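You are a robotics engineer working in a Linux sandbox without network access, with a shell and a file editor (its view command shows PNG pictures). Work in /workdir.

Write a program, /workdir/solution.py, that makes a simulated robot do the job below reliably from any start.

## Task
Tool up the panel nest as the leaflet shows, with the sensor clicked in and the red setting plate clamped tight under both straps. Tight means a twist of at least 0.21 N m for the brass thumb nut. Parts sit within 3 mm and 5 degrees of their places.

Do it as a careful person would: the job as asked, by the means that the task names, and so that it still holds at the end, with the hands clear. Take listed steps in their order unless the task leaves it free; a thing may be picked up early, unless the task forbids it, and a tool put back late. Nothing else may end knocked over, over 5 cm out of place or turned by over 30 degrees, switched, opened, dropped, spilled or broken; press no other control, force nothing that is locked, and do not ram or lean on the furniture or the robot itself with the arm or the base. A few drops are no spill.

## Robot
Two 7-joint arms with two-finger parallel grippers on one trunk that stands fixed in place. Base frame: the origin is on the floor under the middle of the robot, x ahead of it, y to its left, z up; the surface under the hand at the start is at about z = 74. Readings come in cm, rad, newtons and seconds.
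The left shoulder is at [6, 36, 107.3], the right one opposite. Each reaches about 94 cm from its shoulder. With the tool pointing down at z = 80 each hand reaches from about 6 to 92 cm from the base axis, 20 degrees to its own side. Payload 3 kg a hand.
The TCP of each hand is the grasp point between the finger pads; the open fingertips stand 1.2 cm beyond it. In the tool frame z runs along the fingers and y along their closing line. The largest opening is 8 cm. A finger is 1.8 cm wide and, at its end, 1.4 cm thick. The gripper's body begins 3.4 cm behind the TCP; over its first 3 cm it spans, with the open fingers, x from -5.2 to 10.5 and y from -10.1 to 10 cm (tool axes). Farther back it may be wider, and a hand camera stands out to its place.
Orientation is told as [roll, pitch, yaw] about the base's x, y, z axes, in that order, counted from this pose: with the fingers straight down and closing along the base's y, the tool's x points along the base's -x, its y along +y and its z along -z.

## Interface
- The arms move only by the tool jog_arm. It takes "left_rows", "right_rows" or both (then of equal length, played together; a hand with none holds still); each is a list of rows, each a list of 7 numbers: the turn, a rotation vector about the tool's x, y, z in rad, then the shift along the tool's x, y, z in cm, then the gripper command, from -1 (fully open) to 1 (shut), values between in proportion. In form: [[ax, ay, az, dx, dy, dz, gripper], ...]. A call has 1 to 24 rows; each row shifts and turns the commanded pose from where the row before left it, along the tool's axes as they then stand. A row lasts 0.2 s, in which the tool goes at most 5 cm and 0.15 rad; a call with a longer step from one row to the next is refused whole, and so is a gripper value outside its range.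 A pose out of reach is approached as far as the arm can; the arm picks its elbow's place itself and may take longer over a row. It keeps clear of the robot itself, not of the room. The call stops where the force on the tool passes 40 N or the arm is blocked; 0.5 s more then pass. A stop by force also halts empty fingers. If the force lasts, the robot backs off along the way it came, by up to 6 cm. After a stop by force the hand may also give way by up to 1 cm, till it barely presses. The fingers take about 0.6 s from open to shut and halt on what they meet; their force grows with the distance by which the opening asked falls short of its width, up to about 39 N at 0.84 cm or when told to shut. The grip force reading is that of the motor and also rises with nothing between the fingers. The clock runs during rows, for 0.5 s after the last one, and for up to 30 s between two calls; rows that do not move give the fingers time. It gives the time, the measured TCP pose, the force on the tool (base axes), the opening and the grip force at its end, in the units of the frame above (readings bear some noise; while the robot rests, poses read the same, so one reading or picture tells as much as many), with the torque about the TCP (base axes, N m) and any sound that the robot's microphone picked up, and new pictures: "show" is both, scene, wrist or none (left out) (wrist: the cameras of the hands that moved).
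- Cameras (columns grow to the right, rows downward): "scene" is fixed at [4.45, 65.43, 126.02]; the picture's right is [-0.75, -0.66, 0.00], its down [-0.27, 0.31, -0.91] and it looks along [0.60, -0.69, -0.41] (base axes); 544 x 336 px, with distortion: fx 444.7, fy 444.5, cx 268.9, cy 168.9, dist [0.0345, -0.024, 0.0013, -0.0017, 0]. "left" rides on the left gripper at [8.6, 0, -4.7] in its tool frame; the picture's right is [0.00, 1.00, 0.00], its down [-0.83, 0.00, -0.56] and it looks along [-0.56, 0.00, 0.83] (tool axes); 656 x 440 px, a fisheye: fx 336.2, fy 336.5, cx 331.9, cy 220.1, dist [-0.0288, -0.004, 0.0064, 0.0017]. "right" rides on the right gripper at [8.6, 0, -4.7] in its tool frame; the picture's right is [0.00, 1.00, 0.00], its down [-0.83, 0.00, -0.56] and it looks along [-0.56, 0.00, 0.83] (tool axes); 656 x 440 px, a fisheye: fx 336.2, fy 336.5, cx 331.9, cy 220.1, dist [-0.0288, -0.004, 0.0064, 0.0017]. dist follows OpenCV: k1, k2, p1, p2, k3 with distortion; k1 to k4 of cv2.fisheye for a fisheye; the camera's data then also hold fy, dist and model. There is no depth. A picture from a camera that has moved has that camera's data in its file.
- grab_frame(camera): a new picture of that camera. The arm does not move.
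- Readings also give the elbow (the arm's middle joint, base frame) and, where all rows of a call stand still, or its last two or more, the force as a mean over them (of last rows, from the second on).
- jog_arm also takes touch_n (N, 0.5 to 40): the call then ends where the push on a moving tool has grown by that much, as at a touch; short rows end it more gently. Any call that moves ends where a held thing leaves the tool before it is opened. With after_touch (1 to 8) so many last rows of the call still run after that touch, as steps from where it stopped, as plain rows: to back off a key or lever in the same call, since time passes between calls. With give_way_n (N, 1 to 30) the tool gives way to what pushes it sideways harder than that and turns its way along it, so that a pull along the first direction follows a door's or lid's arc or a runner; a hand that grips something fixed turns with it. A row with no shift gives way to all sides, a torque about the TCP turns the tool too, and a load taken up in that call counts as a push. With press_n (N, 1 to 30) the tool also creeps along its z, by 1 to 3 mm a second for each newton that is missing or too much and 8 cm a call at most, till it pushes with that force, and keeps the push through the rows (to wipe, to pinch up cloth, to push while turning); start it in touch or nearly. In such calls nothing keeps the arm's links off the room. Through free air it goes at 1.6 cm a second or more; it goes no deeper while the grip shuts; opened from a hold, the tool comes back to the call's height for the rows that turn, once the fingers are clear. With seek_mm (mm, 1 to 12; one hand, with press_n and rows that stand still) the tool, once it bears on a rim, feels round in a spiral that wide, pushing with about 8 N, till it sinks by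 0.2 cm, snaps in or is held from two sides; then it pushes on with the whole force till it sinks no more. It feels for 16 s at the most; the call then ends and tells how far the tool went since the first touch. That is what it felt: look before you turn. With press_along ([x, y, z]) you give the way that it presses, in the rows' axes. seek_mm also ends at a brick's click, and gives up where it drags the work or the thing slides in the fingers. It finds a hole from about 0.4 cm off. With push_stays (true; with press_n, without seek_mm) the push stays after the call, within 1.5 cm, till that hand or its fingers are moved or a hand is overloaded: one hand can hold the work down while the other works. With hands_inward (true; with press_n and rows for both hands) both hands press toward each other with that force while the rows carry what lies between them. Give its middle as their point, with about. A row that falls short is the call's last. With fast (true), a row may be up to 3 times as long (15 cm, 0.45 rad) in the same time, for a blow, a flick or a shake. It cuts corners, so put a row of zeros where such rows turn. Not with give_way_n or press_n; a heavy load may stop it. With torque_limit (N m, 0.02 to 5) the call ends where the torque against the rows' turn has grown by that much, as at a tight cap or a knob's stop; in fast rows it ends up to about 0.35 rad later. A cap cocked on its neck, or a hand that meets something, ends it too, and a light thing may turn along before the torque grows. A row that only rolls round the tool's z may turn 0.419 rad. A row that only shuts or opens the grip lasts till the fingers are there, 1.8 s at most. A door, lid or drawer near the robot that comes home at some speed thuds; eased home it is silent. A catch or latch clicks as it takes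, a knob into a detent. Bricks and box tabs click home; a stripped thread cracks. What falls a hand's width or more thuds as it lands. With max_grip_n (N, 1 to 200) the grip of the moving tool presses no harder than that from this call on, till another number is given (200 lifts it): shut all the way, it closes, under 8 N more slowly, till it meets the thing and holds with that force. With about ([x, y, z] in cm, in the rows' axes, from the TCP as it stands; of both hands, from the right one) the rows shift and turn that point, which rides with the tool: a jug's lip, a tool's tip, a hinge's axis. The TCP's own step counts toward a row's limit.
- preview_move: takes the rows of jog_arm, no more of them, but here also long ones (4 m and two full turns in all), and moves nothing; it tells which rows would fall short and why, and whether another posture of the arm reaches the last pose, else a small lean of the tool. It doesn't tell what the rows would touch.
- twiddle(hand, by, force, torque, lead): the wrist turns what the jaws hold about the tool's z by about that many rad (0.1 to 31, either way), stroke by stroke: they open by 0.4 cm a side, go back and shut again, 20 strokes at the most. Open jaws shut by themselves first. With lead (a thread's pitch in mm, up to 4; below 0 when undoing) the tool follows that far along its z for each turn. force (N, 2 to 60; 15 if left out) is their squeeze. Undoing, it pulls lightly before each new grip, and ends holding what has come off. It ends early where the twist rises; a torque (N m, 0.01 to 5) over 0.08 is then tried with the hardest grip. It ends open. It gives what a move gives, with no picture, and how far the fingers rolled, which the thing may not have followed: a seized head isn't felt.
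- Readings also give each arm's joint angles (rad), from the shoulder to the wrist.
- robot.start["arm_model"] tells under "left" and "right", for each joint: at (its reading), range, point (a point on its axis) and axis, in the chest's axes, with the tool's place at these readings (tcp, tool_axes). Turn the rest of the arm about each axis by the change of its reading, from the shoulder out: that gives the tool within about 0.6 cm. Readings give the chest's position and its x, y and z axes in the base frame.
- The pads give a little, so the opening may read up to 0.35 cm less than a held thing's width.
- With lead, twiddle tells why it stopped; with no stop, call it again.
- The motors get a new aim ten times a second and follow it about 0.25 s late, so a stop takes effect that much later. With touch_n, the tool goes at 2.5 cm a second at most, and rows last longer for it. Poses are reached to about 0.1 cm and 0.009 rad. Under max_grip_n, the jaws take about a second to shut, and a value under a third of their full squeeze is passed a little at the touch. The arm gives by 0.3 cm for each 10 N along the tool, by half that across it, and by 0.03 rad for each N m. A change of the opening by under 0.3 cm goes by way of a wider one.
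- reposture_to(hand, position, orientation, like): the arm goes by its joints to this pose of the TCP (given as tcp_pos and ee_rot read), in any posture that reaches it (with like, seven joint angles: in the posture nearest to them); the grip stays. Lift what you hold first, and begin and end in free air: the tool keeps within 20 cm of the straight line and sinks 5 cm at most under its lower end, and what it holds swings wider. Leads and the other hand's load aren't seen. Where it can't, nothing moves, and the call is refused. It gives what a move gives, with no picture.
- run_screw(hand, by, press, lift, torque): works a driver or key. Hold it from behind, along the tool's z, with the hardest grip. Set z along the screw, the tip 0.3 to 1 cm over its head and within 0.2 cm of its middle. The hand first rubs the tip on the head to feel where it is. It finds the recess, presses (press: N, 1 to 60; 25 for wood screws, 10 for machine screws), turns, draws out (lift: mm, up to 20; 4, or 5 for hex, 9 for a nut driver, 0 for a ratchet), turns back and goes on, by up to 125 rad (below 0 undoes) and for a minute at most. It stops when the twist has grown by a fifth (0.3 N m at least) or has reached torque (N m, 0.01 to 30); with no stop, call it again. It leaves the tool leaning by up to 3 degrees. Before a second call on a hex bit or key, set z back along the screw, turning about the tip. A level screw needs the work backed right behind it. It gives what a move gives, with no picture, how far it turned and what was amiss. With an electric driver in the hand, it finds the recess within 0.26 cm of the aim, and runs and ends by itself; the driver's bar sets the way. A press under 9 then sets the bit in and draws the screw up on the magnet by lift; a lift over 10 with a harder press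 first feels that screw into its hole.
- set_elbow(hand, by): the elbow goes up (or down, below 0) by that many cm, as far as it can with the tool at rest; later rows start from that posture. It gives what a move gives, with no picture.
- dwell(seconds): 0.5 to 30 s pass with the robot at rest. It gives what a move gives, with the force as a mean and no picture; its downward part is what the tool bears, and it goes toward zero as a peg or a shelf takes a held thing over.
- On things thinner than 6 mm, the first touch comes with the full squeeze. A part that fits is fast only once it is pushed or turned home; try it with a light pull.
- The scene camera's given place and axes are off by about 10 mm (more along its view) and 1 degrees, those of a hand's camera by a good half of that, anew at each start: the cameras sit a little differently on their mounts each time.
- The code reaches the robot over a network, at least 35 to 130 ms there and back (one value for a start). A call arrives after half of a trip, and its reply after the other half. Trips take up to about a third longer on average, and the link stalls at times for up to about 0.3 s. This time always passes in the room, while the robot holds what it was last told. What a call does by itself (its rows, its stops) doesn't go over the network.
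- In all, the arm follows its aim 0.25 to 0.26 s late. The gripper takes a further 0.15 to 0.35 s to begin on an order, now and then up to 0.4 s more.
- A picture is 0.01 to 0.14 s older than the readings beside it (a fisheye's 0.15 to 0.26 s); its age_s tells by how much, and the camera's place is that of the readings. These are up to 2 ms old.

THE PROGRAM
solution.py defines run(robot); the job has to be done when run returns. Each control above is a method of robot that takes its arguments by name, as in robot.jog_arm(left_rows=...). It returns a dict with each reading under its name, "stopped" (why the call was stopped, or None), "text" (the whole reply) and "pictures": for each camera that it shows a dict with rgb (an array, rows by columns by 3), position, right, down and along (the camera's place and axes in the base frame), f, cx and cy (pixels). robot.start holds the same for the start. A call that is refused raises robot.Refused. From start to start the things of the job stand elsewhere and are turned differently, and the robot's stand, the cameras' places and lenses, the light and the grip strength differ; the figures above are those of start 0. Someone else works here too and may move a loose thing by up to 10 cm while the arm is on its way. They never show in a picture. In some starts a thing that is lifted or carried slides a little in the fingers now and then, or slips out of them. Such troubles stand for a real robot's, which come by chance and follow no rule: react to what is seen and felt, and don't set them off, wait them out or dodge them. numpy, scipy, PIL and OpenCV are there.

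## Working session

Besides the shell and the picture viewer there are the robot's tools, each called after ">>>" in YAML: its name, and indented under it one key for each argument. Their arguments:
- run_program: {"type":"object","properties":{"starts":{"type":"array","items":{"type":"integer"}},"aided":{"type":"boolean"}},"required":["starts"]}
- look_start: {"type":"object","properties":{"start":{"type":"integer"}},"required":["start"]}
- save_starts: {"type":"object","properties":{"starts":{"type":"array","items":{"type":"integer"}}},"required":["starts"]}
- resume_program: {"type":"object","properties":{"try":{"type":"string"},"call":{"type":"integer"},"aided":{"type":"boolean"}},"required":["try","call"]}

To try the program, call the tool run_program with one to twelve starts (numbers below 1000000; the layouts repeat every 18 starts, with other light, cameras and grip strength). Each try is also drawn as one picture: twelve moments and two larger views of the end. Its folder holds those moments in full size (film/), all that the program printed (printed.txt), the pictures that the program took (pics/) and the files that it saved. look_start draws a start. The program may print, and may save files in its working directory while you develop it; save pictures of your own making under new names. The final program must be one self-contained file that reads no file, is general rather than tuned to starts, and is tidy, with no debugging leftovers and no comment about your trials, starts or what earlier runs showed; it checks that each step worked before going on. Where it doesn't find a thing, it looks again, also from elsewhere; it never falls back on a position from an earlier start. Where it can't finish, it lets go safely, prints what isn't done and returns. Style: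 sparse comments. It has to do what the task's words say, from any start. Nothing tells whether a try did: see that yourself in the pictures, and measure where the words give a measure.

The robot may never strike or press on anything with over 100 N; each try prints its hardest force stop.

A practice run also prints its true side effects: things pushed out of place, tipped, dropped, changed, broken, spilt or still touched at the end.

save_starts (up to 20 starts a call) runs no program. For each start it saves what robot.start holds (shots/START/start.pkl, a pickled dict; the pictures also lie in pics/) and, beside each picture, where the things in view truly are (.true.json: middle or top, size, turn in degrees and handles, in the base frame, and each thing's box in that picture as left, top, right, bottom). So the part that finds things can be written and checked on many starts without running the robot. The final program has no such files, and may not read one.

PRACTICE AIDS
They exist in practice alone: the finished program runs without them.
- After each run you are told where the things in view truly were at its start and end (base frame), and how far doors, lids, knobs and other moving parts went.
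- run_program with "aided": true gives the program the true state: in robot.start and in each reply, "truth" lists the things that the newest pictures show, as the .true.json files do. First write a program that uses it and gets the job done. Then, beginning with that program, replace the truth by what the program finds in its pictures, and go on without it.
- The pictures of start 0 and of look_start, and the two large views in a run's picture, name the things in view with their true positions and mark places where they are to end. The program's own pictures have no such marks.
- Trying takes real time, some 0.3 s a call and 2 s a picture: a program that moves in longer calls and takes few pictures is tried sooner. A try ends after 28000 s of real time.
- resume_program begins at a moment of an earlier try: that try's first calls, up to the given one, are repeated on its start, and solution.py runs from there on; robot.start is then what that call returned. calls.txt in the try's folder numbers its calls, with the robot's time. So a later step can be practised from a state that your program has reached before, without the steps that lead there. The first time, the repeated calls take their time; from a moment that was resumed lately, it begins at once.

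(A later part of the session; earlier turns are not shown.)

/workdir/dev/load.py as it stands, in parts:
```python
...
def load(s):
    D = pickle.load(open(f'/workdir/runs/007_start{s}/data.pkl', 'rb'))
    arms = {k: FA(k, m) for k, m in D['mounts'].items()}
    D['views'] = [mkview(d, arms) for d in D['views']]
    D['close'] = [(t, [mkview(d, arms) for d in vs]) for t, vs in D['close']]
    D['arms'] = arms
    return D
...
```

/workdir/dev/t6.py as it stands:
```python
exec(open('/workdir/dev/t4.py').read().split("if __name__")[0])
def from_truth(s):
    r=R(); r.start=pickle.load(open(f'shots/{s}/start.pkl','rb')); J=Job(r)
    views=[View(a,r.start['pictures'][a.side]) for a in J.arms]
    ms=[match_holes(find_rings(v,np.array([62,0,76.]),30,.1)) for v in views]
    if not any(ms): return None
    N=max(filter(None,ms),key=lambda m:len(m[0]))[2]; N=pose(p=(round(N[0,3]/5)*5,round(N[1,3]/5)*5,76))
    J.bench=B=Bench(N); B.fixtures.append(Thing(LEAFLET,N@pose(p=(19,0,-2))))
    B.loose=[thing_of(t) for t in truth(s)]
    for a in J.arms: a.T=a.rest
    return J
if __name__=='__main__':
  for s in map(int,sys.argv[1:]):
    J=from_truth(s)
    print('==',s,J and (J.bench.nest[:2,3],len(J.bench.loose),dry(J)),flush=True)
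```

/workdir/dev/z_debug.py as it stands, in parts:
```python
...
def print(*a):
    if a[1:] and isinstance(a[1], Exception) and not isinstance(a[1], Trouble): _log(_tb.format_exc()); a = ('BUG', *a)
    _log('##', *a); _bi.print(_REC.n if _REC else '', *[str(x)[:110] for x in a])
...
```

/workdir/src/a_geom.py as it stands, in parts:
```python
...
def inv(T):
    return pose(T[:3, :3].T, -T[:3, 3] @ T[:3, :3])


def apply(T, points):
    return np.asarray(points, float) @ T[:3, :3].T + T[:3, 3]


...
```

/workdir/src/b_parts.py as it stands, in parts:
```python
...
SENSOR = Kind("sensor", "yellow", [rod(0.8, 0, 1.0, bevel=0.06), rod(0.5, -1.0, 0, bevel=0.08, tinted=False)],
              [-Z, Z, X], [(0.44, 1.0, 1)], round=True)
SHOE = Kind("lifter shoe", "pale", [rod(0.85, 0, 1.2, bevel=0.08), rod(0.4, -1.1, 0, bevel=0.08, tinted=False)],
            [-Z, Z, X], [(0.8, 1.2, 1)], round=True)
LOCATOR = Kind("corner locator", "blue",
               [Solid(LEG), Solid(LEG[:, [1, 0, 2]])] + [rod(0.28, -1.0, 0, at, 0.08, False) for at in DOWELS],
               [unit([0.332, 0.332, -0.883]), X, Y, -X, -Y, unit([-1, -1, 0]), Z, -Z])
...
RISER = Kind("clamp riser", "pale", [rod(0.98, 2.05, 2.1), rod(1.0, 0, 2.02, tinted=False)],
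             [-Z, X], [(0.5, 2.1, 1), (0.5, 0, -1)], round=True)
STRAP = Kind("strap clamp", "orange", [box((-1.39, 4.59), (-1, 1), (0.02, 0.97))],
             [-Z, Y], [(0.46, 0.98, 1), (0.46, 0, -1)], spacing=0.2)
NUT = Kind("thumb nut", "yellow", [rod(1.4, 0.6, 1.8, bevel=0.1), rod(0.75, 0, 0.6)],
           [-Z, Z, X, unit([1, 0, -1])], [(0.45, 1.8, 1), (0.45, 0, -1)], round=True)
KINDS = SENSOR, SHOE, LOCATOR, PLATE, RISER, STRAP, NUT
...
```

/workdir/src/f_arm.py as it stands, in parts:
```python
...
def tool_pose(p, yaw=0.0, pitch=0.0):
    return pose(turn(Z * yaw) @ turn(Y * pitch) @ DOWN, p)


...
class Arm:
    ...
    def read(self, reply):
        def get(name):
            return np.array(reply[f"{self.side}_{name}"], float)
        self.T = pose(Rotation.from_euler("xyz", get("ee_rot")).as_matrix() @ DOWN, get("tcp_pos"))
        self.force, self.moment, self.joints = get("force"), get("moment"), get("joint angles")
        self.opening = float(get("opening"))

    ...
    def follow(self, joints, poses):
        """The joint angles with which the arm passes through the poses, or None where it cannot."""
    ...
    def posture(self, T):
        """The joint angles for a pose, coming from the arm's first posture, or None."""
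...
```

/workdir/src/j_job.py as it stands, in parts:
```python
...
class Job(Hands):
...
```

>>> run_program:
  starts: [1008,1009,1010,1011,1012,1013,1014,1015]
  aided: false

```text
start 1008: the program ran to its end; ended at 1434 s after 583 calls; force stops 0; side effects: none; picture: runs/015_start1008/film.png
truly, at the start (base frame, cm): lifter shoe middle [56.4, 22.0, 75.2], turned 165.0 degrees; corner locator middle [66.3, 16.2, 75.4], turned -98.0 degrees; lifter shoe middle [53.2, 16.9, 75.2], turned 135.0 degrees; corner locator middle [59.7, 9.9, 75.4], turned 85.0 degrees; lifter shoe middle [49.8, -3.2, 75.2], turned 96.0 degrees; corner locator middle [88.9, 22.6, 75.4], turned 1.0 degrees; lifter shoe middle [81.1, 7.6, 75.2], turned -16.0 degrees; corner locator middle [52.1, 2.0, 75.4], turned 167.0 degrees; setting plate middle [74.4, -35.2, 75.7], turned -6.0 degrees; clamp riser middle [64.3, -27.8, 75.1], turned -135.0 degrees; strap clamp middle [51.4, -15.2, 74.5], turned -16.0 degrees; clamp riser middle [77.3, -6.8, 75.1], turned 163.0 degrees; strap clamp middle [60.5, -44.4, 74.5], turned 13.0 degrees; gloss sensor middle [75.1, 40.3, 75.0], turned -154.0 degrees; brass thumb nut middle [78.8, -21.2, 74.9], turned 123.0 degrees; brass thumb nut middle [78.3, -44.5, 74.9], turned -71.0 degrees
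truly, at the end (base frame, cm): lifter shoe middle [63.0, -1.6, 76.0], turned -121.0 degrees; corner locator middle [69.3, -10.7, 76.5], turned -90.0 degrees; lifter shoe middle [63.0, -8.4, 76.0], turned 57.0 degrees; corner locator middle [60.7, 0.8, 76.5], turned 90.0 degrees; lifter shoe middle [67.0, -1.6, 76.0], turned 58.0 degrees; corner locator middle [69.2, 0.7, 76.5], turned 1.0 degrees; lifter shoe middle [67.0, -8.4, 76.0], turned -33.0 degrees; corner locator middle [60.7, -10.8, 76.5], turned -180.0 degrees; setting plate middle [65.0, -5.0, 78.8], turned 90.0 degrees; clamp riser middle [65.0, -14.5, 77.1], turned -133.0 degrees; strap clamp middle [65.0, -13.0, 78.6], turned -90.0 degrees; clamp riser middle [65.0, 4.5, 77.1], turned 86.0 degrees; strap clamp middle [65.0, 2.8, 78.6], turned 92.0 degrees; gloss sensor middle [65.0, -5.0, 76.0], turned 178.0 degrees; brass thumb nut middle [65.0, 4.5, 80.0], turned 99.0 degrees; brass thumb nut middle [65.0, -14.5, 80.0], turned -92.0 degrees
Setback: the strap clamp is no longer where it was
The nest is tooled up and clamped.

start 1009: the program ran to its end; ended at 1613 s after 620 calls; force stops 0; side effects: none; picture: runs/015_start1009/film.png
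truly, at the start (base frame, cm): lifter shoe middle [73.9, 23.1, 75.2], turned -166.0 degrees; corner locator middle [75.4, 34.2, 75.4], turned 62.0 degrees; lifter shoe middle [45.0, 14.6, 75.2], turned 3.0 degrees; corner locator middle [61.9, 21.4, 75.4], turned 0.0 degrees; lifter shoe middle [74.3, 2.9, 75.2], turned 110.0 degrees; corner locator middle [39.5, 28.0, 75.4], turned 27.0 degrees; lifter shoe middle [72.3, -7.7, 75.2], turned 127.0 degrees; corner locator middle [45.3, 0.6, 75.4], turned 56.0 degrees; setting plate middle [84.1, -34.2, 75.7], turned -149.0 degrees; clamp riser middle [61.2, -41.4, 75.1], turned 162.0 degrees; strap clamp middle [60.4, -31.4, 74.5], turned 129.0 degrees; clamp riser middle [43.1, -12.2, 75.1], turned 58.0 degrees; strap clamp middle [71.3, -50.9, 74.5], turned 79.0 degrees; gloss sensor middle [56.1, 37.6, 75.0], turned 11.0 degrees; brass thumb nut middle [40.7, -30.1, 74.9], turned -110.0 degrees; brass thumb nut middle [65.2, -46.1, 74.9], turned -25.0 degrees
truly, at the end (base frame, cm): lifter shoe middle [58.0, -13.4, 76.0], turned 67.0 degrees; corner locator middle [55.7, -15.7, 76.5], turned -180.0 degrees; lifter shoe middle [62.0, -13.4, 76.0], turned -6.0 degrees; corner locator middle [64.2, -4.2, 76.5], turned 0.0 degrees; lifter shoe middle [58.0, -6.6, 76.0], turned 86.0 degrees; corner locator middle [64.3, -15.7, 76.5], turned -90.0 degrees; lifter shoe middle [62.0, -6.6, 76.0], turned 46.0 degrees; corner locator middle [55.7, -4.2, 76.5], turned 90.0 degrees; setting plate middle [60.0, -10.0, 78.8], turned -90.0 degrees; clamp riser middle [60.0, -19.5, 77.1], turned 168.0 degrees; strap clamp middle [60.0, -2.0, 78.6], turned 90.0 degrees; clamp riser middle [60.0, -0.5, 77.1], turned 62.0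 degrees; strap clamp middle [60.1, -17.8, 78.6], turned -90.0 degrees; gloss sensor middle [60.0, -10.0, 76.0], turned -53.0 degrees; brass thumb nut middle [60.0, -0.5, 80.0], turned -125.0 degrees; brass thumb nut middle [60.0, -19.5, 80.0], turned -41.0 degrees
Setback: the sensor slipped out of the fingers
The nest is tooled up and clamped.

start 1010: the program ran to its end; ended at 1360 s after 588 calls; force stops 0; side effects: none; picture: runs/015_start1010/film.png
truly, at the start (base frame, cm): lifter shoe middle [36.6, 27.5, 75.2], turned -23.0 degrees; corner locator middle [72.4, 26.3, 75.4], turned 11.0 degrees; lifter shoe middle [74.8, 34.0, 75.2], turned -38.0 degrees; corner locator middle [72.0, 19.4, 75.4], turned -26.0 degrees; lifter shoe middle [49.0, 6.9, 75.2], turned -12.0 degrees; corner locator middle [51.8, 41.4, 75.4], turned 23.0 degrees; lifter shoe middle [85.0, 29.3, 75.2], turned -101.0 degrees; corner locator middle [71.3, 11.7, 75.4], turned 132.0 degrees; setting plate middle [68.7, -24.6, 75.7], turned -95.0 degrees; clamp riser middle [50.4, 12.3, 75.1], turned 166.0 degrees; strap clamp middle [70.7, -49.5, 74.5], turned -147.0 degrees; clamp riser middle [47.1, -27.1, 75.1], turned 62.0 degrees; strap clamp middle [58.0, -30.3, 74.5], turned -19.0 degrees; gloss sensor middle [41.5, 32.2, 75.0], turned 116.0 degrees; brass thumb nut middle [71.1, -14.7, 74.9], turned 177.0 degrees; brass thumb nut middle [48.2, -21.5, 74.9], turned 113.0 degrees
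truly, at the end (base frame, cm): lifter shoe middle [62.0, -3.4, 76.0], turned -28.0 degrees; corner locator middle [64.2, -5.7, 76.5], turned -90.0 degrees; lifter shoe middle [58.0, -3.4, 76.0], turned -99.0 degrees; corner locator middle [64.3, 5.8, 76.5], turned 0.0 degrees; lifter shoe middle [58.0, 3.4, 76.0], turned -52.0 degrees; corner locator middle [55.7, -5.7, 76.5], turned -180.0 degrees; lifter shoe middle [62.0, 3.4, 76.0], turned -15.0 degrees; corner locator middle [55.7, 5.8, 76.5], turned 90.0 degrees; setting plate middle [59.9, 0.0, 78.8], turned -90.0 degrees; clamp riser middle [60.0, 9.6, 77.1], turned -116.0 degrees; strap clamp middle [60.0, 8.0, 78.6], turned 90.0 degrees; clamp riser middle [60.0, -9.5, 77.1], turned 107.0 degrees; strap clamp middle [60.1, -7.8, 78.6], turned -90.0 degrees; gloss sensor middle [60.0, 0.0, 76.0], turned 121.0 degrees; brass thumb nut middle [60.0, 9.5, 80.0], turned 159.0 degrees; brass thumb nut middle [60.0, -9.5, 80.0], turned 88.0 degrees
Setback: the strap clamp slipped out of the fingers
The nest is tooled up and clamped.

start 1011: the program ran to its end; ended at 1395 s after 602 calls; force stops 0; side effects: none; picture: runs/015_start1011/film.png
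truly, at the start (base frame, cm): lifter shoe middle [39.2, 24.9, 75.2], turned 117.0 degrees; corner locator middle [46.2, 25.7, 75.4], turned 15.0 degrees; lifter shoe middle [73.9, 31.4, 75.2], turned -34.0 degrees; corner locator middle [44.3, 16.4, 75.4], turned 3.0 degrees; lifter shoe middle [45.5, 31.8, 75.2], turned -125.0 degrees; corner locator middle [74.8, 24.1, 75.4], turned -5.0 degrees; lifter shoe middle [47.0, -11.2, 75.2], turned 66.0 degrees; corner locator middle [70.6, 6.0, 75.4], turned 150.0 degrees; setting plate middle [75.4, -33.6, 75.7], turned -29.0 degrees; clamp riser middle [44.4, 2.7, 75.1], turned -30.0 degrees; strap clamp middle [56.5, -47.9, 74.5], turned 140.0 degrees; clamp riser middle [45.7, -25.1, 75.1], turned 75.0 degrees; strap clamp middle [70.8, -52.6, 74.5], turned 177.0 degrees; gloss sensor middle [71.1, -9.8, 75.0], turned -42.0 degrees; brass thumb nut middle [58.9, -29.4, 74.9], turned 85.0 degrees; brass thumb nut middle [77.0, -45.1, 74.9], turned -14.0 degrees
truly, at the end (base frame, cm): lifter shoe middle [58.0, -6.6, 76.0], turned 116.0 degrees; corner locator middle [64.3, -15.8, 76.5], turned -90.0 degrees; lifter shoe middle [58.0, -13.4, 76.0], turned -41.0 degrees; corner locator middle [55.7, -4.2, 76.5], turned 90.0 degrees; lifter shoe middle [62.0, -13.4, 76.0], turned -141.0 degrees; corner locator middle [64.2, -4.2, 76.5], turned 0.0 degrees; lifter shoe middle [62.0, -6.6, 76.0], turned 38.0 degrees; corner locator middle [55.7, -15.8, 76.5], turned 180.0 degrees; setting plate middle [60.0, -9.9, 78.8], turned -90.0 degrees; clamp riser middle [60.0, -0.5, 77.1], turned 73.0 degrees; strap clamp middle [60.0, -2.2, 78.6], turned 91.0 degrees; clamp riser middle [60.0, -19.5, 77.1], turned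 121.0 degrees; strap clamp middle [60.0, -18.0, 78.6], turned -90.0 degrees; gloss sensor middle [60.0, -10.0, 76.0], turned -69.0 degrees; brass thumb nut middle [60.0, -0.5, 80.0], turned 60.0 degrees; brass thumb nut middle [60.0, -19.5, 80.0], turned -33.0 degrees
Setback: the corner locator slipped out of the fingers
The nest is tooled up and clamped.

start 1012: the program ran to its end; ended at 1521 s after 620 calls; force stops 0; side effects: none; picture: runs/015_start1012/film.png
truly, at the start (base frame, cm): lifter shoe middle [51.9, 21.0, 75.2], turned 56.0 degrees; corner locator middle [69.3, 48.3, 75.4], turned -119.0 degrees; lifter shoe middle [77.9, 23.0, 75.2], turned -124.0 degrees; corner locator middle [77.1, 7.4, 75.4], turned 131.0 degrees; lifter shoe middle [52.8, -3.4, 75.2], turned -39.0 degrees; corner locator middle [58.2, 34.2, 75.4], turned 17.0 degrees; lifter shoe middle [70.8, 45.5, 75.1], turned 165.0 degrees; corner locator middle [75.4, -4.0, 75.4], turned 83.0 degrees; setting plate middle [47.4, -18.6, 75.7], turned 74.0 degrees; clamp riser middle [75.1, -14.0, 75.1], turned -121.0 degrees; strap clamp middle [84.2, -41.1, 74.5], turned -73.0 degrees; clamp riser middle [49.2, 1.7, 75.1], turned 38.0 degrees; strap clamp middle [66.6, -23.4, 74.5], turned 112.0 degrees; gloss sensor middle [49.2, 11.6, 75.0], turned 173.0 degrees; brass thumb nut middle [58.1, -37.4, 74.9], turned -146.0 degrees; brass thumb nut middle [58.7, -23.7, 74.9], turned 14.0 degrees
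truly, at the end (base frame, cm): lifter shoe middle [63.0, -3.4, 76.0], turned 62.0 degrees; corner locator middle [60.7, -5.7, 76.5], turned -180.0 degrees; lifter shoe middle [63.0, 3.4, 76.0], turned 142.0 degrees; corner locator middle [69.2, 5.8, 76.5], turned 0.0 degrees; lifter shoe middle [67.0, 3.4, 76.0], turned 1.0 degrees; corner locator middle [69.2, -5.8, 76.5], turned -90.0 degrees; lifter shoe middle [67.0, -3.4, 76.0], turned -117.0 degrees; corner locator middle [60.7, 5.7, 76.6], turned 90.0 degrees; setting plate middle [64.9, 0.0, 78.8], turned 90.0 degrees; clamp riser middle [65.0, -9.5, 77.1], turned -129.0 degrees; strap clamp middle [65.0, -8.0, 78.6], turned -91.0 degrees; clamp riser middle [65.0, 9.5, 77.1], turned 116.0 degrees; strap clamp middle [65.0, 7.8, 78.6], turned 90.0 degrees; gloss sensor middle [65.0, 0.0, 76.0], turned -162.0 degrees; brass thumb nut middle [65.0, -9.5, 80.0], turned -157.0 degrees; brass thumb nut middle [65.0, 9.5, 80.0], turned -16.0 degrees
Setback: the thumb nut slipped out of the fingers
The nest is tooled up and clamped.

start 1013: the program ran to its end; ended at 1384 s after 587 calls; force stops 0; side effects: none; picture: runs/015_start1013/film.png
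truly, at the start (base frame, cm): lifter shoe middle [69.9, 26.1, 75.1], turned -127.0 degrees; corner locator middle [82.9, -2.2, 75.4], turned 25.0 degrees; lifter shoe middle [48.3, 4.8, 75.2], turned 2.0 degrees; corner locator middle [53.6, 18.0, 75.4], turned -84.0 degrees; lifter shoe middle [84.0, 8.7, 75.2], turned -1.0 degrees; corner locator middle [80.9, 1.4, 75.4], turned -171.0 degrees; lifter shoe middle [58.5, -11.7, 75.2], turned 116.0 degrees; corner locator middle [81.6, -11.2, 75.4], turned 111.0 degrees; setting plate middle [74.7, -31.5, 75.7], turned 177.0 degrees; clamp riser middle [59.1, -46.2, 75.1], turned -16.0 degrees; strap clamp middle [71.5, -52.0, 74.5], turned -121.0 degrees; clamp riser middle [58.0, -17.4, 75.1], turned -165.0 degrees; strap clamp middle [91.6, -38.3, 74.5], turned 79.0 degrees; gloss sensor middle [83.3, 27.3, 75.0], turned 63.0 degrees; brass thumb nut middle [59.8, -25.8, 74.9], turned -126.0 degrees; brass thumb nut middle [81.1, -59.9, 74.9], turned 133.0 degrees
truly, at the end (base frame, cm): lifter shoe middle [72.0, -13.3, 76.0], turned -89.0 degrees; corner locator middle [74.3, -15.7, 76.5], turned -90.0 degrees; lifter shoe middle [68.0, -13.4, 76.0], turned 62.0 degrees; corner locator middle [74.3, -4.2, 76.5], turned 0.0 degrees; lifter shoe middle [68.0, -6.6, 76.0], turned -2.0 degrees; corner locator middle [65.7, -15.7, 76.5], turned -180.0 degrees; lifter shoe middle [72.0, -6.6, 76.0], turned 121.0 degrees; corner locator middle [65.7, -4.2, 76.5], turned 90.0 degrees; setting plate middle [69.9, -9.9, 78.8], turned -90.0 degrees; clamp riser middle [70.1, -19.5, 77.1], turned -14.0 degrees; strap clamp middle [70.1, -17.8, 78.6], turned -90.0 degrees; clamp riser middle [70.0, -0.4, 77.1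], turned -165.0 degrees; strap clamp middle [99.8, -38.1, 74.5], turned 103.0 degrees; gloss sensor middle [70.0, -10.0, 76.0], turned 60.0 degrees; brass thumb nut middle [59.8, -25.8, 74.9], turned -126.0 degrees; brass thumb nut middle [81.1, -59.9, 74.9], turned 133.0 degrees
Setback: the strap clamp is no longer where it was
Setback: the fingers cannot get at the strap clamp
Setback: the fingers cannot get at the strap clamp
Setback: the fingers cannot get at the strap clamp
Setback: the fingers cannot get at the strap clamp
Setback: the fingers cannot get at the strap clamp
Setback: the fingers cannot get at the strap clamp
Setback: the fingers cannot get at the strap clamp
Setback: the fingers cannot get at the strap clamp
Setback: the fingers cannot get at the strap clamp
Setback: the fingers cannot get at the strap clamp
Setback: the fingers cannot get at the strap clamp
Setback: the fingers cannot get at the strap clamp
Setback: the fingers cannot get at the strap clamp
Setback: the fingers cannot get at the strap clamp
Setback: the fingers cannot get at the strap clamp
Setback: the fingers cannot get at the strap clamp
Setback: the fingers cannot get at the strap clamp
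Setback: the fingers cannot get at the strap clamp
Setback: the fingers cannot get at the strap clamp
Not done: 1 x strap clamp not in place; 2 x thumb nut not in place; a thumb nut is not tight

start 1014: the program ran to its end; ended at 1378 s after 559 calls; force stops 0; side effects: none; picture: runs/015_start1014/film.png
truly, at the start (base frame, cm): lifter shoe middle [75.9, 15.5, 75.2], turned -122.0 degrees; corner locator middle [74.5, 0.2, 75.4], turned 98.0 degrees; lifter shoe middle [50.1, 10.2, 75.2], turned -1.0 degrees; corner locator middle [48.3, 24.7, 75.4], turned -118.0 degrees; lifter shoe middle [41.0, -5.6, 75.2], turned -130.0 degrees; corner locator middle [73.0, -7.3, 75.4], turned 89.0 degrees; lifter shoe middle [68.9, -3.1, 75.2], turned -45.0 degrees; corner locator middle [76.6, 21.1, 75.4], turned -74.0 degrees; setting plate middle [67.6, -30.9, 75.7], turned 1.0 degrees; clamp riser middle [54.5, -33.2, 75.1], turned 141.0 degrees; strap clamp middle [45.4, -19.1, 74.5], turned -107.0 degrees; clamp riser middle [88.7, -33.6, 75.1], turned 151.0 degrees; strap clamp middle [52.7, -42.0, 74.5], turned -23.0 degrees; gloss sensor middle [76.6, 10.9, 75.0], turned 171.0 degrees; brass thumb nut middle [61.8, -50.1, 74.9], turned -89.0 degrees; brass thumb nut middle [86.8, -42.6, 74.9], turned -70.0 degrees
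truly, at the end (base frame, cm): lifter shoe middle [58.0, -6.6, 76.0], turned 159.0 degrees; corner locator middle [64.2, -4.2, 76.5], turned 0.0 degrees; lifter shoe middle [58.0, -13.4, 76.0], turned -4.0 degrees; corner locator middle [55.8, -15.7, 76.5], turned 180.0 degrees; lifter shoe middle [62.0, -6.6, 76.0], turned -25.0 degrees; corner locator middle [55.8, -4.2, 76.5], turned 90.0 degrees; lifter shoe middle [62.0, -13.4, 76.0], turned -84.0 degrees; corner locator middle [64.2, -15.7, 76.5], turned -90.0 degrees; setting plate middle [60.0, -9.9, 78.8], turned 90.0 degrees; clamp riser middle [60.0, -0.4, 77.1], turned 147.0 degrees; strap clamp middle [60.1, -17.8, 78.6], turned -91.0 degrees; clamp riser middle [60.0, -19.5, 77.1], turned -161.0 degrees; strap clamp middle [60.0, -2.1, 78.6], turned 90.0 degrees; gloss sensor middle [60.0, -10.0, 76.0], turned -163.0 degrees; brass thumb nut middle [60.0, -0.5, 80.0], turned -102.0 degrees; brass thumb nut middle [60.0, -19.5, 80.0], turned -99.0 degrees
The nest is tooled up and clamped.

start 1015: the program ran to its end; ended at 1491 s after 618 calls; force stops 0; side effects: none; picture: runs/015_start1015/film.png
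truly, at the start (base frame, cm): lifter shoe middle [63.9, 9.1, 75.1], turned 10.0 degrees; corner locator middle [74.9, 39.8, 75.4], turned 100.0 degrees; lifter shoe middle [51.3, 11.2, 75.2], turned 162.0 degrees; corner locator middle [82.8, 14.6, 75.4], turned -15.0 degrees; lifter shoe middle [73.4, -0.4, 75.2], turned -103.0 degrees; corner locator middle [49.6, -10.2, 75.4], turned 32.0 degrees; lifter shoe middle [47.5, 18.3, 75.2], turned 165.0 degrees; corner locator middle [50.2, 2.1, 75.4], turned -155.0 degrees; setting plate middle [74.7, -28.1, 75.7], turned 122.0 degrees; clamp riser middle [82.6, -42.9, 75.1], turned -125.0 degrees; strap clamp middle [68.8, -40.8, 74.5], turned 150.0 degrees; clamp riser middle [57.2, -34.8, 75.1], turned 122.0 degrees; strap clamp middle [56.5, -48.6, 74.5], turned -70.0 degrees; gloss sensor middle [78.9, 6.0, 75.0], turned 30.0 degrees; brass thumb nut middle [77.3, -14.5, 74.9], turned -99.0 degrees; brass thumb nut middle [63.0, -27.2, 74.9], turned 129.0 degrees
truly, at the end (base frame, cm): lifter shoe middle [63.0, -1.6, 76.0], turned -162.0 degrees; corner locator middle [60.7, 0.8, 76.5], turned 90.0 degrees; lifter shoe middle [67.0, -8.3, 76.0], turned 136.0 degrees; corner locator middle [69.3, -10.7, 76.5], turned -90.0 degrees; lifter shoe middle [63.0, -8.4, 76.0], turned -104.0 degrees; corner locator middle [69.2, 0.8, 76.5], turned 0.0 degrees; lifter shoe middle [67.0, -1.6, 76.0], turned -143.0 degrees; corner locator middle [60.7, -10.7, 76.5], turned -180.0 degrees; setting plate middle [65.0, -4.9, 78.8], turned 90.0 degrees; clamp riser middle [65.0, -14.4, 77.1], turned -178.0 degrees; strap clamp middle [64.9, 3.0, 78.6], turned 90.0 degrees; clamp riser middle [65.0, 4.5, 77.1], turned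 -139.0 degrees; strap clamp middle [65.1, -12.9, 78.6], turned -90.0 degrees; gloss sensor middle [65.0, -5.0, 76.0], turned 31.0 degrees; brass thumb nut middle [65.0, 4.5, 80.0], turned -127.0 degrees; brass thumb nut middle [65.0, -14.5, 80.0], turned 107.0 degrees
Setback: the sensor slipped out of the fingers
Setback: the strap clamp slipped out of the fingers
The nest is tooled up and clamped.
```

```bash
cd /workdir; ls runs/015_start1013 runs/015_start1013/pics | head -20; tail -3 runs/015_start1013/calls.txt | cut -c1-200; grep -n "" runs/015_start1013/calls.txt | sed -n '480,484p' | cut -c1-200
```

```text
runs/015_start1013:
calls.txt
film
film.png
pics
printed.txt
solution.py

runs/015_start1013/pics:
000_left.json
000_left.png
000_right.json
000_right.png
000_scene.json
000_scene.png
007_left.json
007_left.png
010_left.json
010_left.png
013_left.json
585 1365.7 s jog_arm
586 1366.5 s jog_arm
587 1383.5 s jog_arm
480:480 878.4 s jog_arm
481:481 880.3 s jog_arm
482:482 881.1 s jog_arm
483:483 885.2 s jog_arm
484:484 886.0 s jog_arm
```

>>> save_starts:
  starts: [1013]

```text
shots/1013: start.pkl, pics/000_scene.true.json, pics/000_right.true.json, pics/000_left.true.json
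```

View /workdir/runs/015_start1013/film.png

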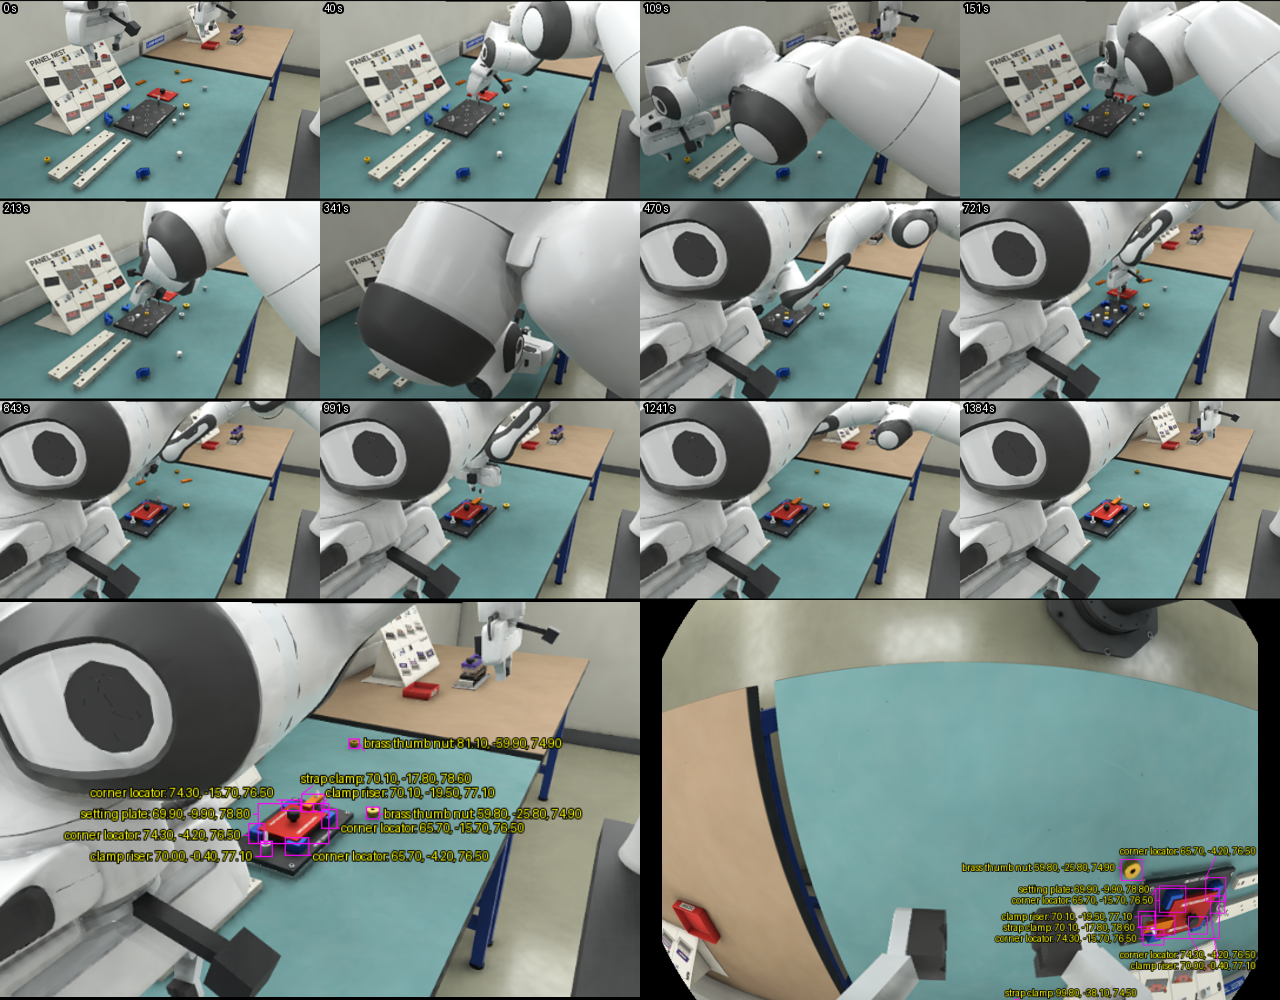

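```bash
cd /workdir && cat > dev/r1.py <<'EOF'
exec(open('/workdir/dev/load.py').read())
class R: pass
r=R(); r.start=pickle.load(open('/workdir/shots/1013/start.pkl','rb')); J=Job(r); a=J.arms[1]
print(a.pivots,a.limits.T,a.zero)
for pitch in (0,-0.2,-0.4,-0.6,-0.8,-1.0,-1.2):
    out=[]
    for lim in (0.67,0.6,0.55,0.5):
        best=None
        q=a.posture(tool_pose((70,-38,75.4),0,pitch))
        for x in np.arange(70,115,0.25):
            p=a.follow(q,[tool_pose((x,-38,75.4),0,pitch)])
            if p is None or p[-1][3]<lim: break
            q=p[-1]; best=x
        out.append(best)
    print(pitch,out,q)
EOF
python dev/r1.py; ls runs/015_start1013/pics | tail -4
```

```text
[[  5.994 -35.988 107.33 ]
 [  5.994 -35.988 107.33 ]
 [  2.544 -35.979 138.74 ]
 [ 10.744 -35.926 139.64 ]
 [ 47.904 -35.671 126.94 ]
 [ 47.904 -35.671 126.94 ]
 [ 56.704 -35.607 116.24 ]] [[-2.862 -1.728 -2.862  0.105 -2.862 -0.576 -3.648]
 [ 2.862  1.728  2.862  3.037  2.862  3.124  2.077]] [-0.002 -0.109  0.009  2.221  0.001  1.03   0.006]
0 [np.float64(85.75), np.float64(85.75), np.float64(86.0), np.float64(86.0)] [-0.024  1.411 -0.004  0.58   0.005  1.15  -0.026]
-0.2 [np.float64(89.25), np.float64(89.25), np.float64(89.5), np.float64(89.5)] [-0.024  1.433 -0.003  0.594  0.01   0.913 -0.029]
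-0.4 [np.float64(91.75), np.float64(92.0), np.float64(92.25), np.float64(92.25)] [-0.024  1.479 -0.002  0.586  0.017  0.676 -0.035]
-0.6 [np.float64(93.75), np.float64(94.0), np.float64(94.0), np.float64(94.25)] [-0.023  1.552 -0.002  0.544  0.033  0.445 -0.047]
643_right.json
643_right.png
645_right.json
645_right.pngTraceback (most recent call last):
  File "/workdir/dev/r1.py", line 11, in <module>
    p=a.follow(q,[tool_pose((x,-38,75.4),0,pitch)])
  File "/workdir/src/f_arm.py", line 89, in follow
    now, pivots, axes = self.chain(joints)
                        ~~~~~~~~~~^^^^^^^^
  File "/workdir/src/f_arm.py", line 77, in chain
    for pivot, axis, change in zip(self.pivots, self.axes, joints - self.zero):
                                                           ~~~~~~~^~~~~~~~~~~
TypeError: unsupported operand type(s) for -: 'NoneType' and 'float'
```

```bash
cd /workdir && ls shots | tr '\n' ' '; cat dev/t7.py; python - <<'EOF'
import json,glob,numpy as np
rng=np.random.default_rng(0); tot={k:[] for k in (84,86,88,90)}
for s in range(18):
    P={}
    for f in glob.glob(f'/workdir/shots/{s}/pics/*.true.json'):
        d=json.load(open(f)); d=d if isinstance(d,list) else d.get('things',d)
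        for t in d: P[tuple(t['centre'][:2])]=t['name']
    p=np.array(list(P)); a=rng.uniform(0,6.283,(2000,1)); r=rng.uniform(5,10,(2000,1))
    q=p[None]+np.stack([r*np.cos(a),r*np.sin(a)],-1); d=np.hypot(q[...,0]-6,abs(q[...,1])-36)
    for k in tot: tot[k].append((d>k).mean())
    print(s,len(p),np.hypot(p[:,0]-6,abs(p[:,1])-36).max().round(1),[round(tot[k][-1],3) for k in tot])
print({k:np.mean(v) for k,v in tot.items()})
EOF
```

```text
0 1 10 1013 11 12 13 14 15 16 17 2 3 4 5 6 7 8 9 # random hard placements: can the planner get the part seated?
exec(open('/workdir/dev/t6.py').read().split("\nif __name__=='__main__':\n  for s in map(int,sys.argv[1:]):\n    J=from_truth")[0])
rng=np.random.default_rng(int(sys.argv[1])); fails=0
for it in range(int(sys.argv[2])):
    s=int(rng.integers(18)); r=R(); r.start=pickle.load(open(f'shots/{s}/start.pkl','rb')); J=Job(r)
    N=pose(p=(rng.choice([60,65,70]),rng.choice([-15,-10,0,10]),76)); J.bench=B=Bench(N)
    L=Thing(LEAFLET,N@pose(turn(Z*rng.uniform(-.08,.08)),(rng.uniform(18.5,23),rng.uniform(-12,12),-2))); B.fixtures.append(L)
    for a in J.arms: a.T=a.rest
    kind=[SENSOR,SHOE,LOCATOR,RISER,STRAP,NUT][rng.integers(6)]
    for k in KINDS[:KINDS.index(kind)]: B.placed+=J.places(k)
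    B.wanted=J.places(kind); rng.shuffle(B.wanted); B.placed+=B.wanted[1:]; B.wanted=B.wanted[:1]
    while True:
        down=kind.rests[rng.integers(len(kind.rests))]; p=apply(N,[rng.uniform(-12,30),rng.uniform(-40,45),0])
        t=Thing(kind,kind.resting(turn(Z*rng.uniform(0,7))@turn(swing(down,-Z)),p,B.ground(p)))
        pts=apply(t.T,kind.skin)
        near=min((o.gap(pts+.1*Z,4),o.kind.name) for o in B.things() if not (B.ground(p)>75 and o.kind in (NEST,RACKS,PLATE)))
        if B.gap(pts+.1*Z)>0.05 and near[0]<2.5 and p[0]<97: break
    out=[]; t0=time.time()
    def pick(arm,thing,grasp,views):
        out.append('R' if grasp.rough else 'p'); B.loose.remove(thing); arm.held=Thing(kind,inv(grasp.T)); arm.opening=grasp.width-.1
    def put_down(arm):
        T,_=J.planned(J.laying,arm); d=min(apply(pose(T),kind.rests if not kind.round else [turn(Z*a)@q for q in kind.rests for a in np.arange(0,6.3,.1)]),key=lambda d:d[2])
        u=Thing(kind,kind.resting(turn(swing(d,-Z))@T[:3,:3],T[:3,3],B.level))
        if kind in (RISER,STRAP) and T[2,2]<-.8: u=Thing(kind,kind.resting(np.eye(3),T[:3,3],B.level))
        B.loose.append(u); arm.held=None; out.append('L%.0f'%np.degrees(u.tilt))
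    def hand_over(arm):
        T,g=J.planned(J.passing,arm); arm.partner.held=Thing(kind,inv(g.T)); arm.partner.opening=g.width-.1; arm.held=None; out.append('H')
    def seat(arm): J.planned(J.seating,arm); arm.held=None; out.append('S')
    J.pick,J.put_down,J.hand_over,J.seat=pick,put_down,hand_over,seat; B.loose=[t]
    try:
        for _ in range(4):
            if B.loose: J.handle(B.loose[0],[])
    except Trouble as e: out.append(str(e)[:22])
    if out[-1]!='S' or len(out)>5: print(kind.name,'t%.0f'%np.degrees(t.tilt),t.middle.round(1),'rel',(t.middle-N[:3,3]).round(1),'%.1f %s'%near,apply(inv(L.T),t.middle).round(0) if near[1]=='leaflet' else '',*out,'%.0fs'%(time.time()-t0),flush=True)
0 16 84.0 [np.float64(0.06), np.float64(0.041), np.float64(0.025), np.float64(0.012)]
1 16 78.1 [np.float64(0.014), np.float64(0.004), np.float64(0.0), np.float64(0.0)]
2 16 79.3 [np.float64(0.017), np.float64(0.008), np.float64(0.002), np.float64(0.0)]
3 16 71.6 [np.float64(0.0), np.float64(0.0), np.float64(0.0), np.float64(0.0)]
4 16 78.4 [np.float64(0.022), np.float64(0.006), np.float64(0.0), np.float64(0.0)]
5 16 85.6 [np.float64(0.152), np.float64(0.104), np.float64(0.063), np.float64(0.032)]
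6 16 82.7 [np.float64(0.057), np.float64(0.039), np.float64(0.022), np.float64(0.007)]
7 16 79.7 [np.float64(0.041), np.float64(0.017), np.float64(0.004), np.float64(0.0)]
8 16 83.0 [np.float64(0.03), np.float64(0.025), np.float64(0.017), np.float64(0.008)]
9 16 79.2 [np.float64(0.026), np.float64(0.009), np.float64(0.001), np.float64(0.0)]
10 16 74.7 [np.float64(0.0), np.float64(0.0), np.float64(0.0), np.float64(0.0)]
11 16 86.1 [np.float64(0.145), np.float64(0.102), np.float64(0.064), np.float64(0.038)]
12 16 74.2 [np.float64(0.0), np.float64(0.0), np.float64(0.0), np.float64(0.0)]
13 16 84.9 [np.float64(0.102), np.float64(0.068), np.float64(0.045), np.float64(0.026)]
14 16 77.5 [np.float64(0.009), np.float64(0.002), np.float64(0.0), np.float64(0.0)]
15 16 73.9 [np.float64(0.0), np.float64(0.0), np.float64(0.0), np.float64(0.0)]
16 16 78.8 [np.float64(0.014), np.float64(0.006), np.float64(0.001), np.float64(0.0)]
17 16 77.2 [np.float64(0.003), np.float64(0.0), np.float64(0.0), np.float64(0.0)]
{84: np.float64(0.038487847222222225), 86: np.float64(0.023897569444444444), 88: np.float64(0.013552083333333333), 90: np.float64(0.006776041666666666)}
```

```bash
cd /workdir && python - <<'EOF'
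s=open('dev/t7.py').read()
s=s.replace("p=apply(N,[rng.uniform(-12,30),rng.uniform(-40,45),0])","D=rng.uniform(82,92); an=rng.uniform(-.2,.25); p=np.array([6+D*np.cos(an),rng.choice([1,-1])*(36+D*np.sin(an)),74])")
s=s.replace("and near[0]<2.5 and p[0]<97","and near[0]>3.9")
s=s.replace("down=kind.rests[rng.integers(len(kind.rests))]","down=kind.rests[rng.choice([0,0,2]) if kind in (SENSOR,SHOE) else 0]")
s=s.replace("kind=[SENSOR,SHOE,LOCATOR,RISER,STRAP,NUT][rng.integers(6)]","kind=KINDS[rng.integers(7)]")
s=s[:s.index("    if out[-1]!='S'")]+"    print(kind.name[-6:],'t%.0f'%np.degrees(t.tilt),'%.1f'%D,'L%.0f'%abs(apply(inv(L.T),t.middle)[1]),*[o[:11] for o in out],flush=True)\n"
open('dev/t8.py','w').write(s)
EOF
(timeout 500 python dev/t8.py 1 45 > /tmp/o1 & timeout 500 python dev/t8.py 2 45 > /tmp/o2; wait); cat /tmp/o1 /tmp/o2 | sort | awk '{k=$1" "$2; if(k!=p){printf "\n%s:",k; p=k}; $1="";$2=""; printf "%s |",$0}' | sed 's/the fingers/X/g; s/  */ /g'
```

```text
clamp t0: 82.1 L48 p S | 84.6 L52 p S | 86.9 L74 p L0 p S | 87.1 L35 p L0 p S | 91.4 L38 X |
plate t0: 84.1 L49 p S | 84.7 L62 p S | 87.1 L66 p S | 87.9 L77 p S | 88.1 L56 p S | 89.2 L45 p S | 90.6 L60 X | 91.1 L43 X |
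riser t0: 82.8 L59 p S | 83.6 L30 p S | 84.6 L64 p S | 85.7 L49 p S | 86.5 L78 p S | 88.9 L44 p S | 89.0 L31 p S | 91.6 L27 X |
mb nut: t0 89.3 L33 R L0 p S | t0 89.6 L47 R L0 p S | t0 90.3 L30 X | t0 90.3 L37 X | t0 91.5 L39 X |
ocator t28: 82.6 L42 p S | 83.7 L30 p S | 86.5 L46 p L0 p S | 86.6 L65 p L0 p S | 87.3 L48 p L0 p S | 87.3 L63 p S | 89.6 L56 p L0 p S | 90.1 L41 X |
r shoe: t0 85.0 L41 p S | t0 85.6 L47 p S | t0 88.7 L29 p L0 p S | t0 89.0 L30 p L0 p S | t0 90.9 L32 X | t90 88.1 L52 R L90 p H S | t90 89.6 L51 R L90 p H S |
sensor t0: 84.5 L58 p S | 88.2 L54 p S | 88.5 L53 p S | 90.9 L27 X |
sensor t90: 91.6 L36 X | 91.7 L66 X |
```

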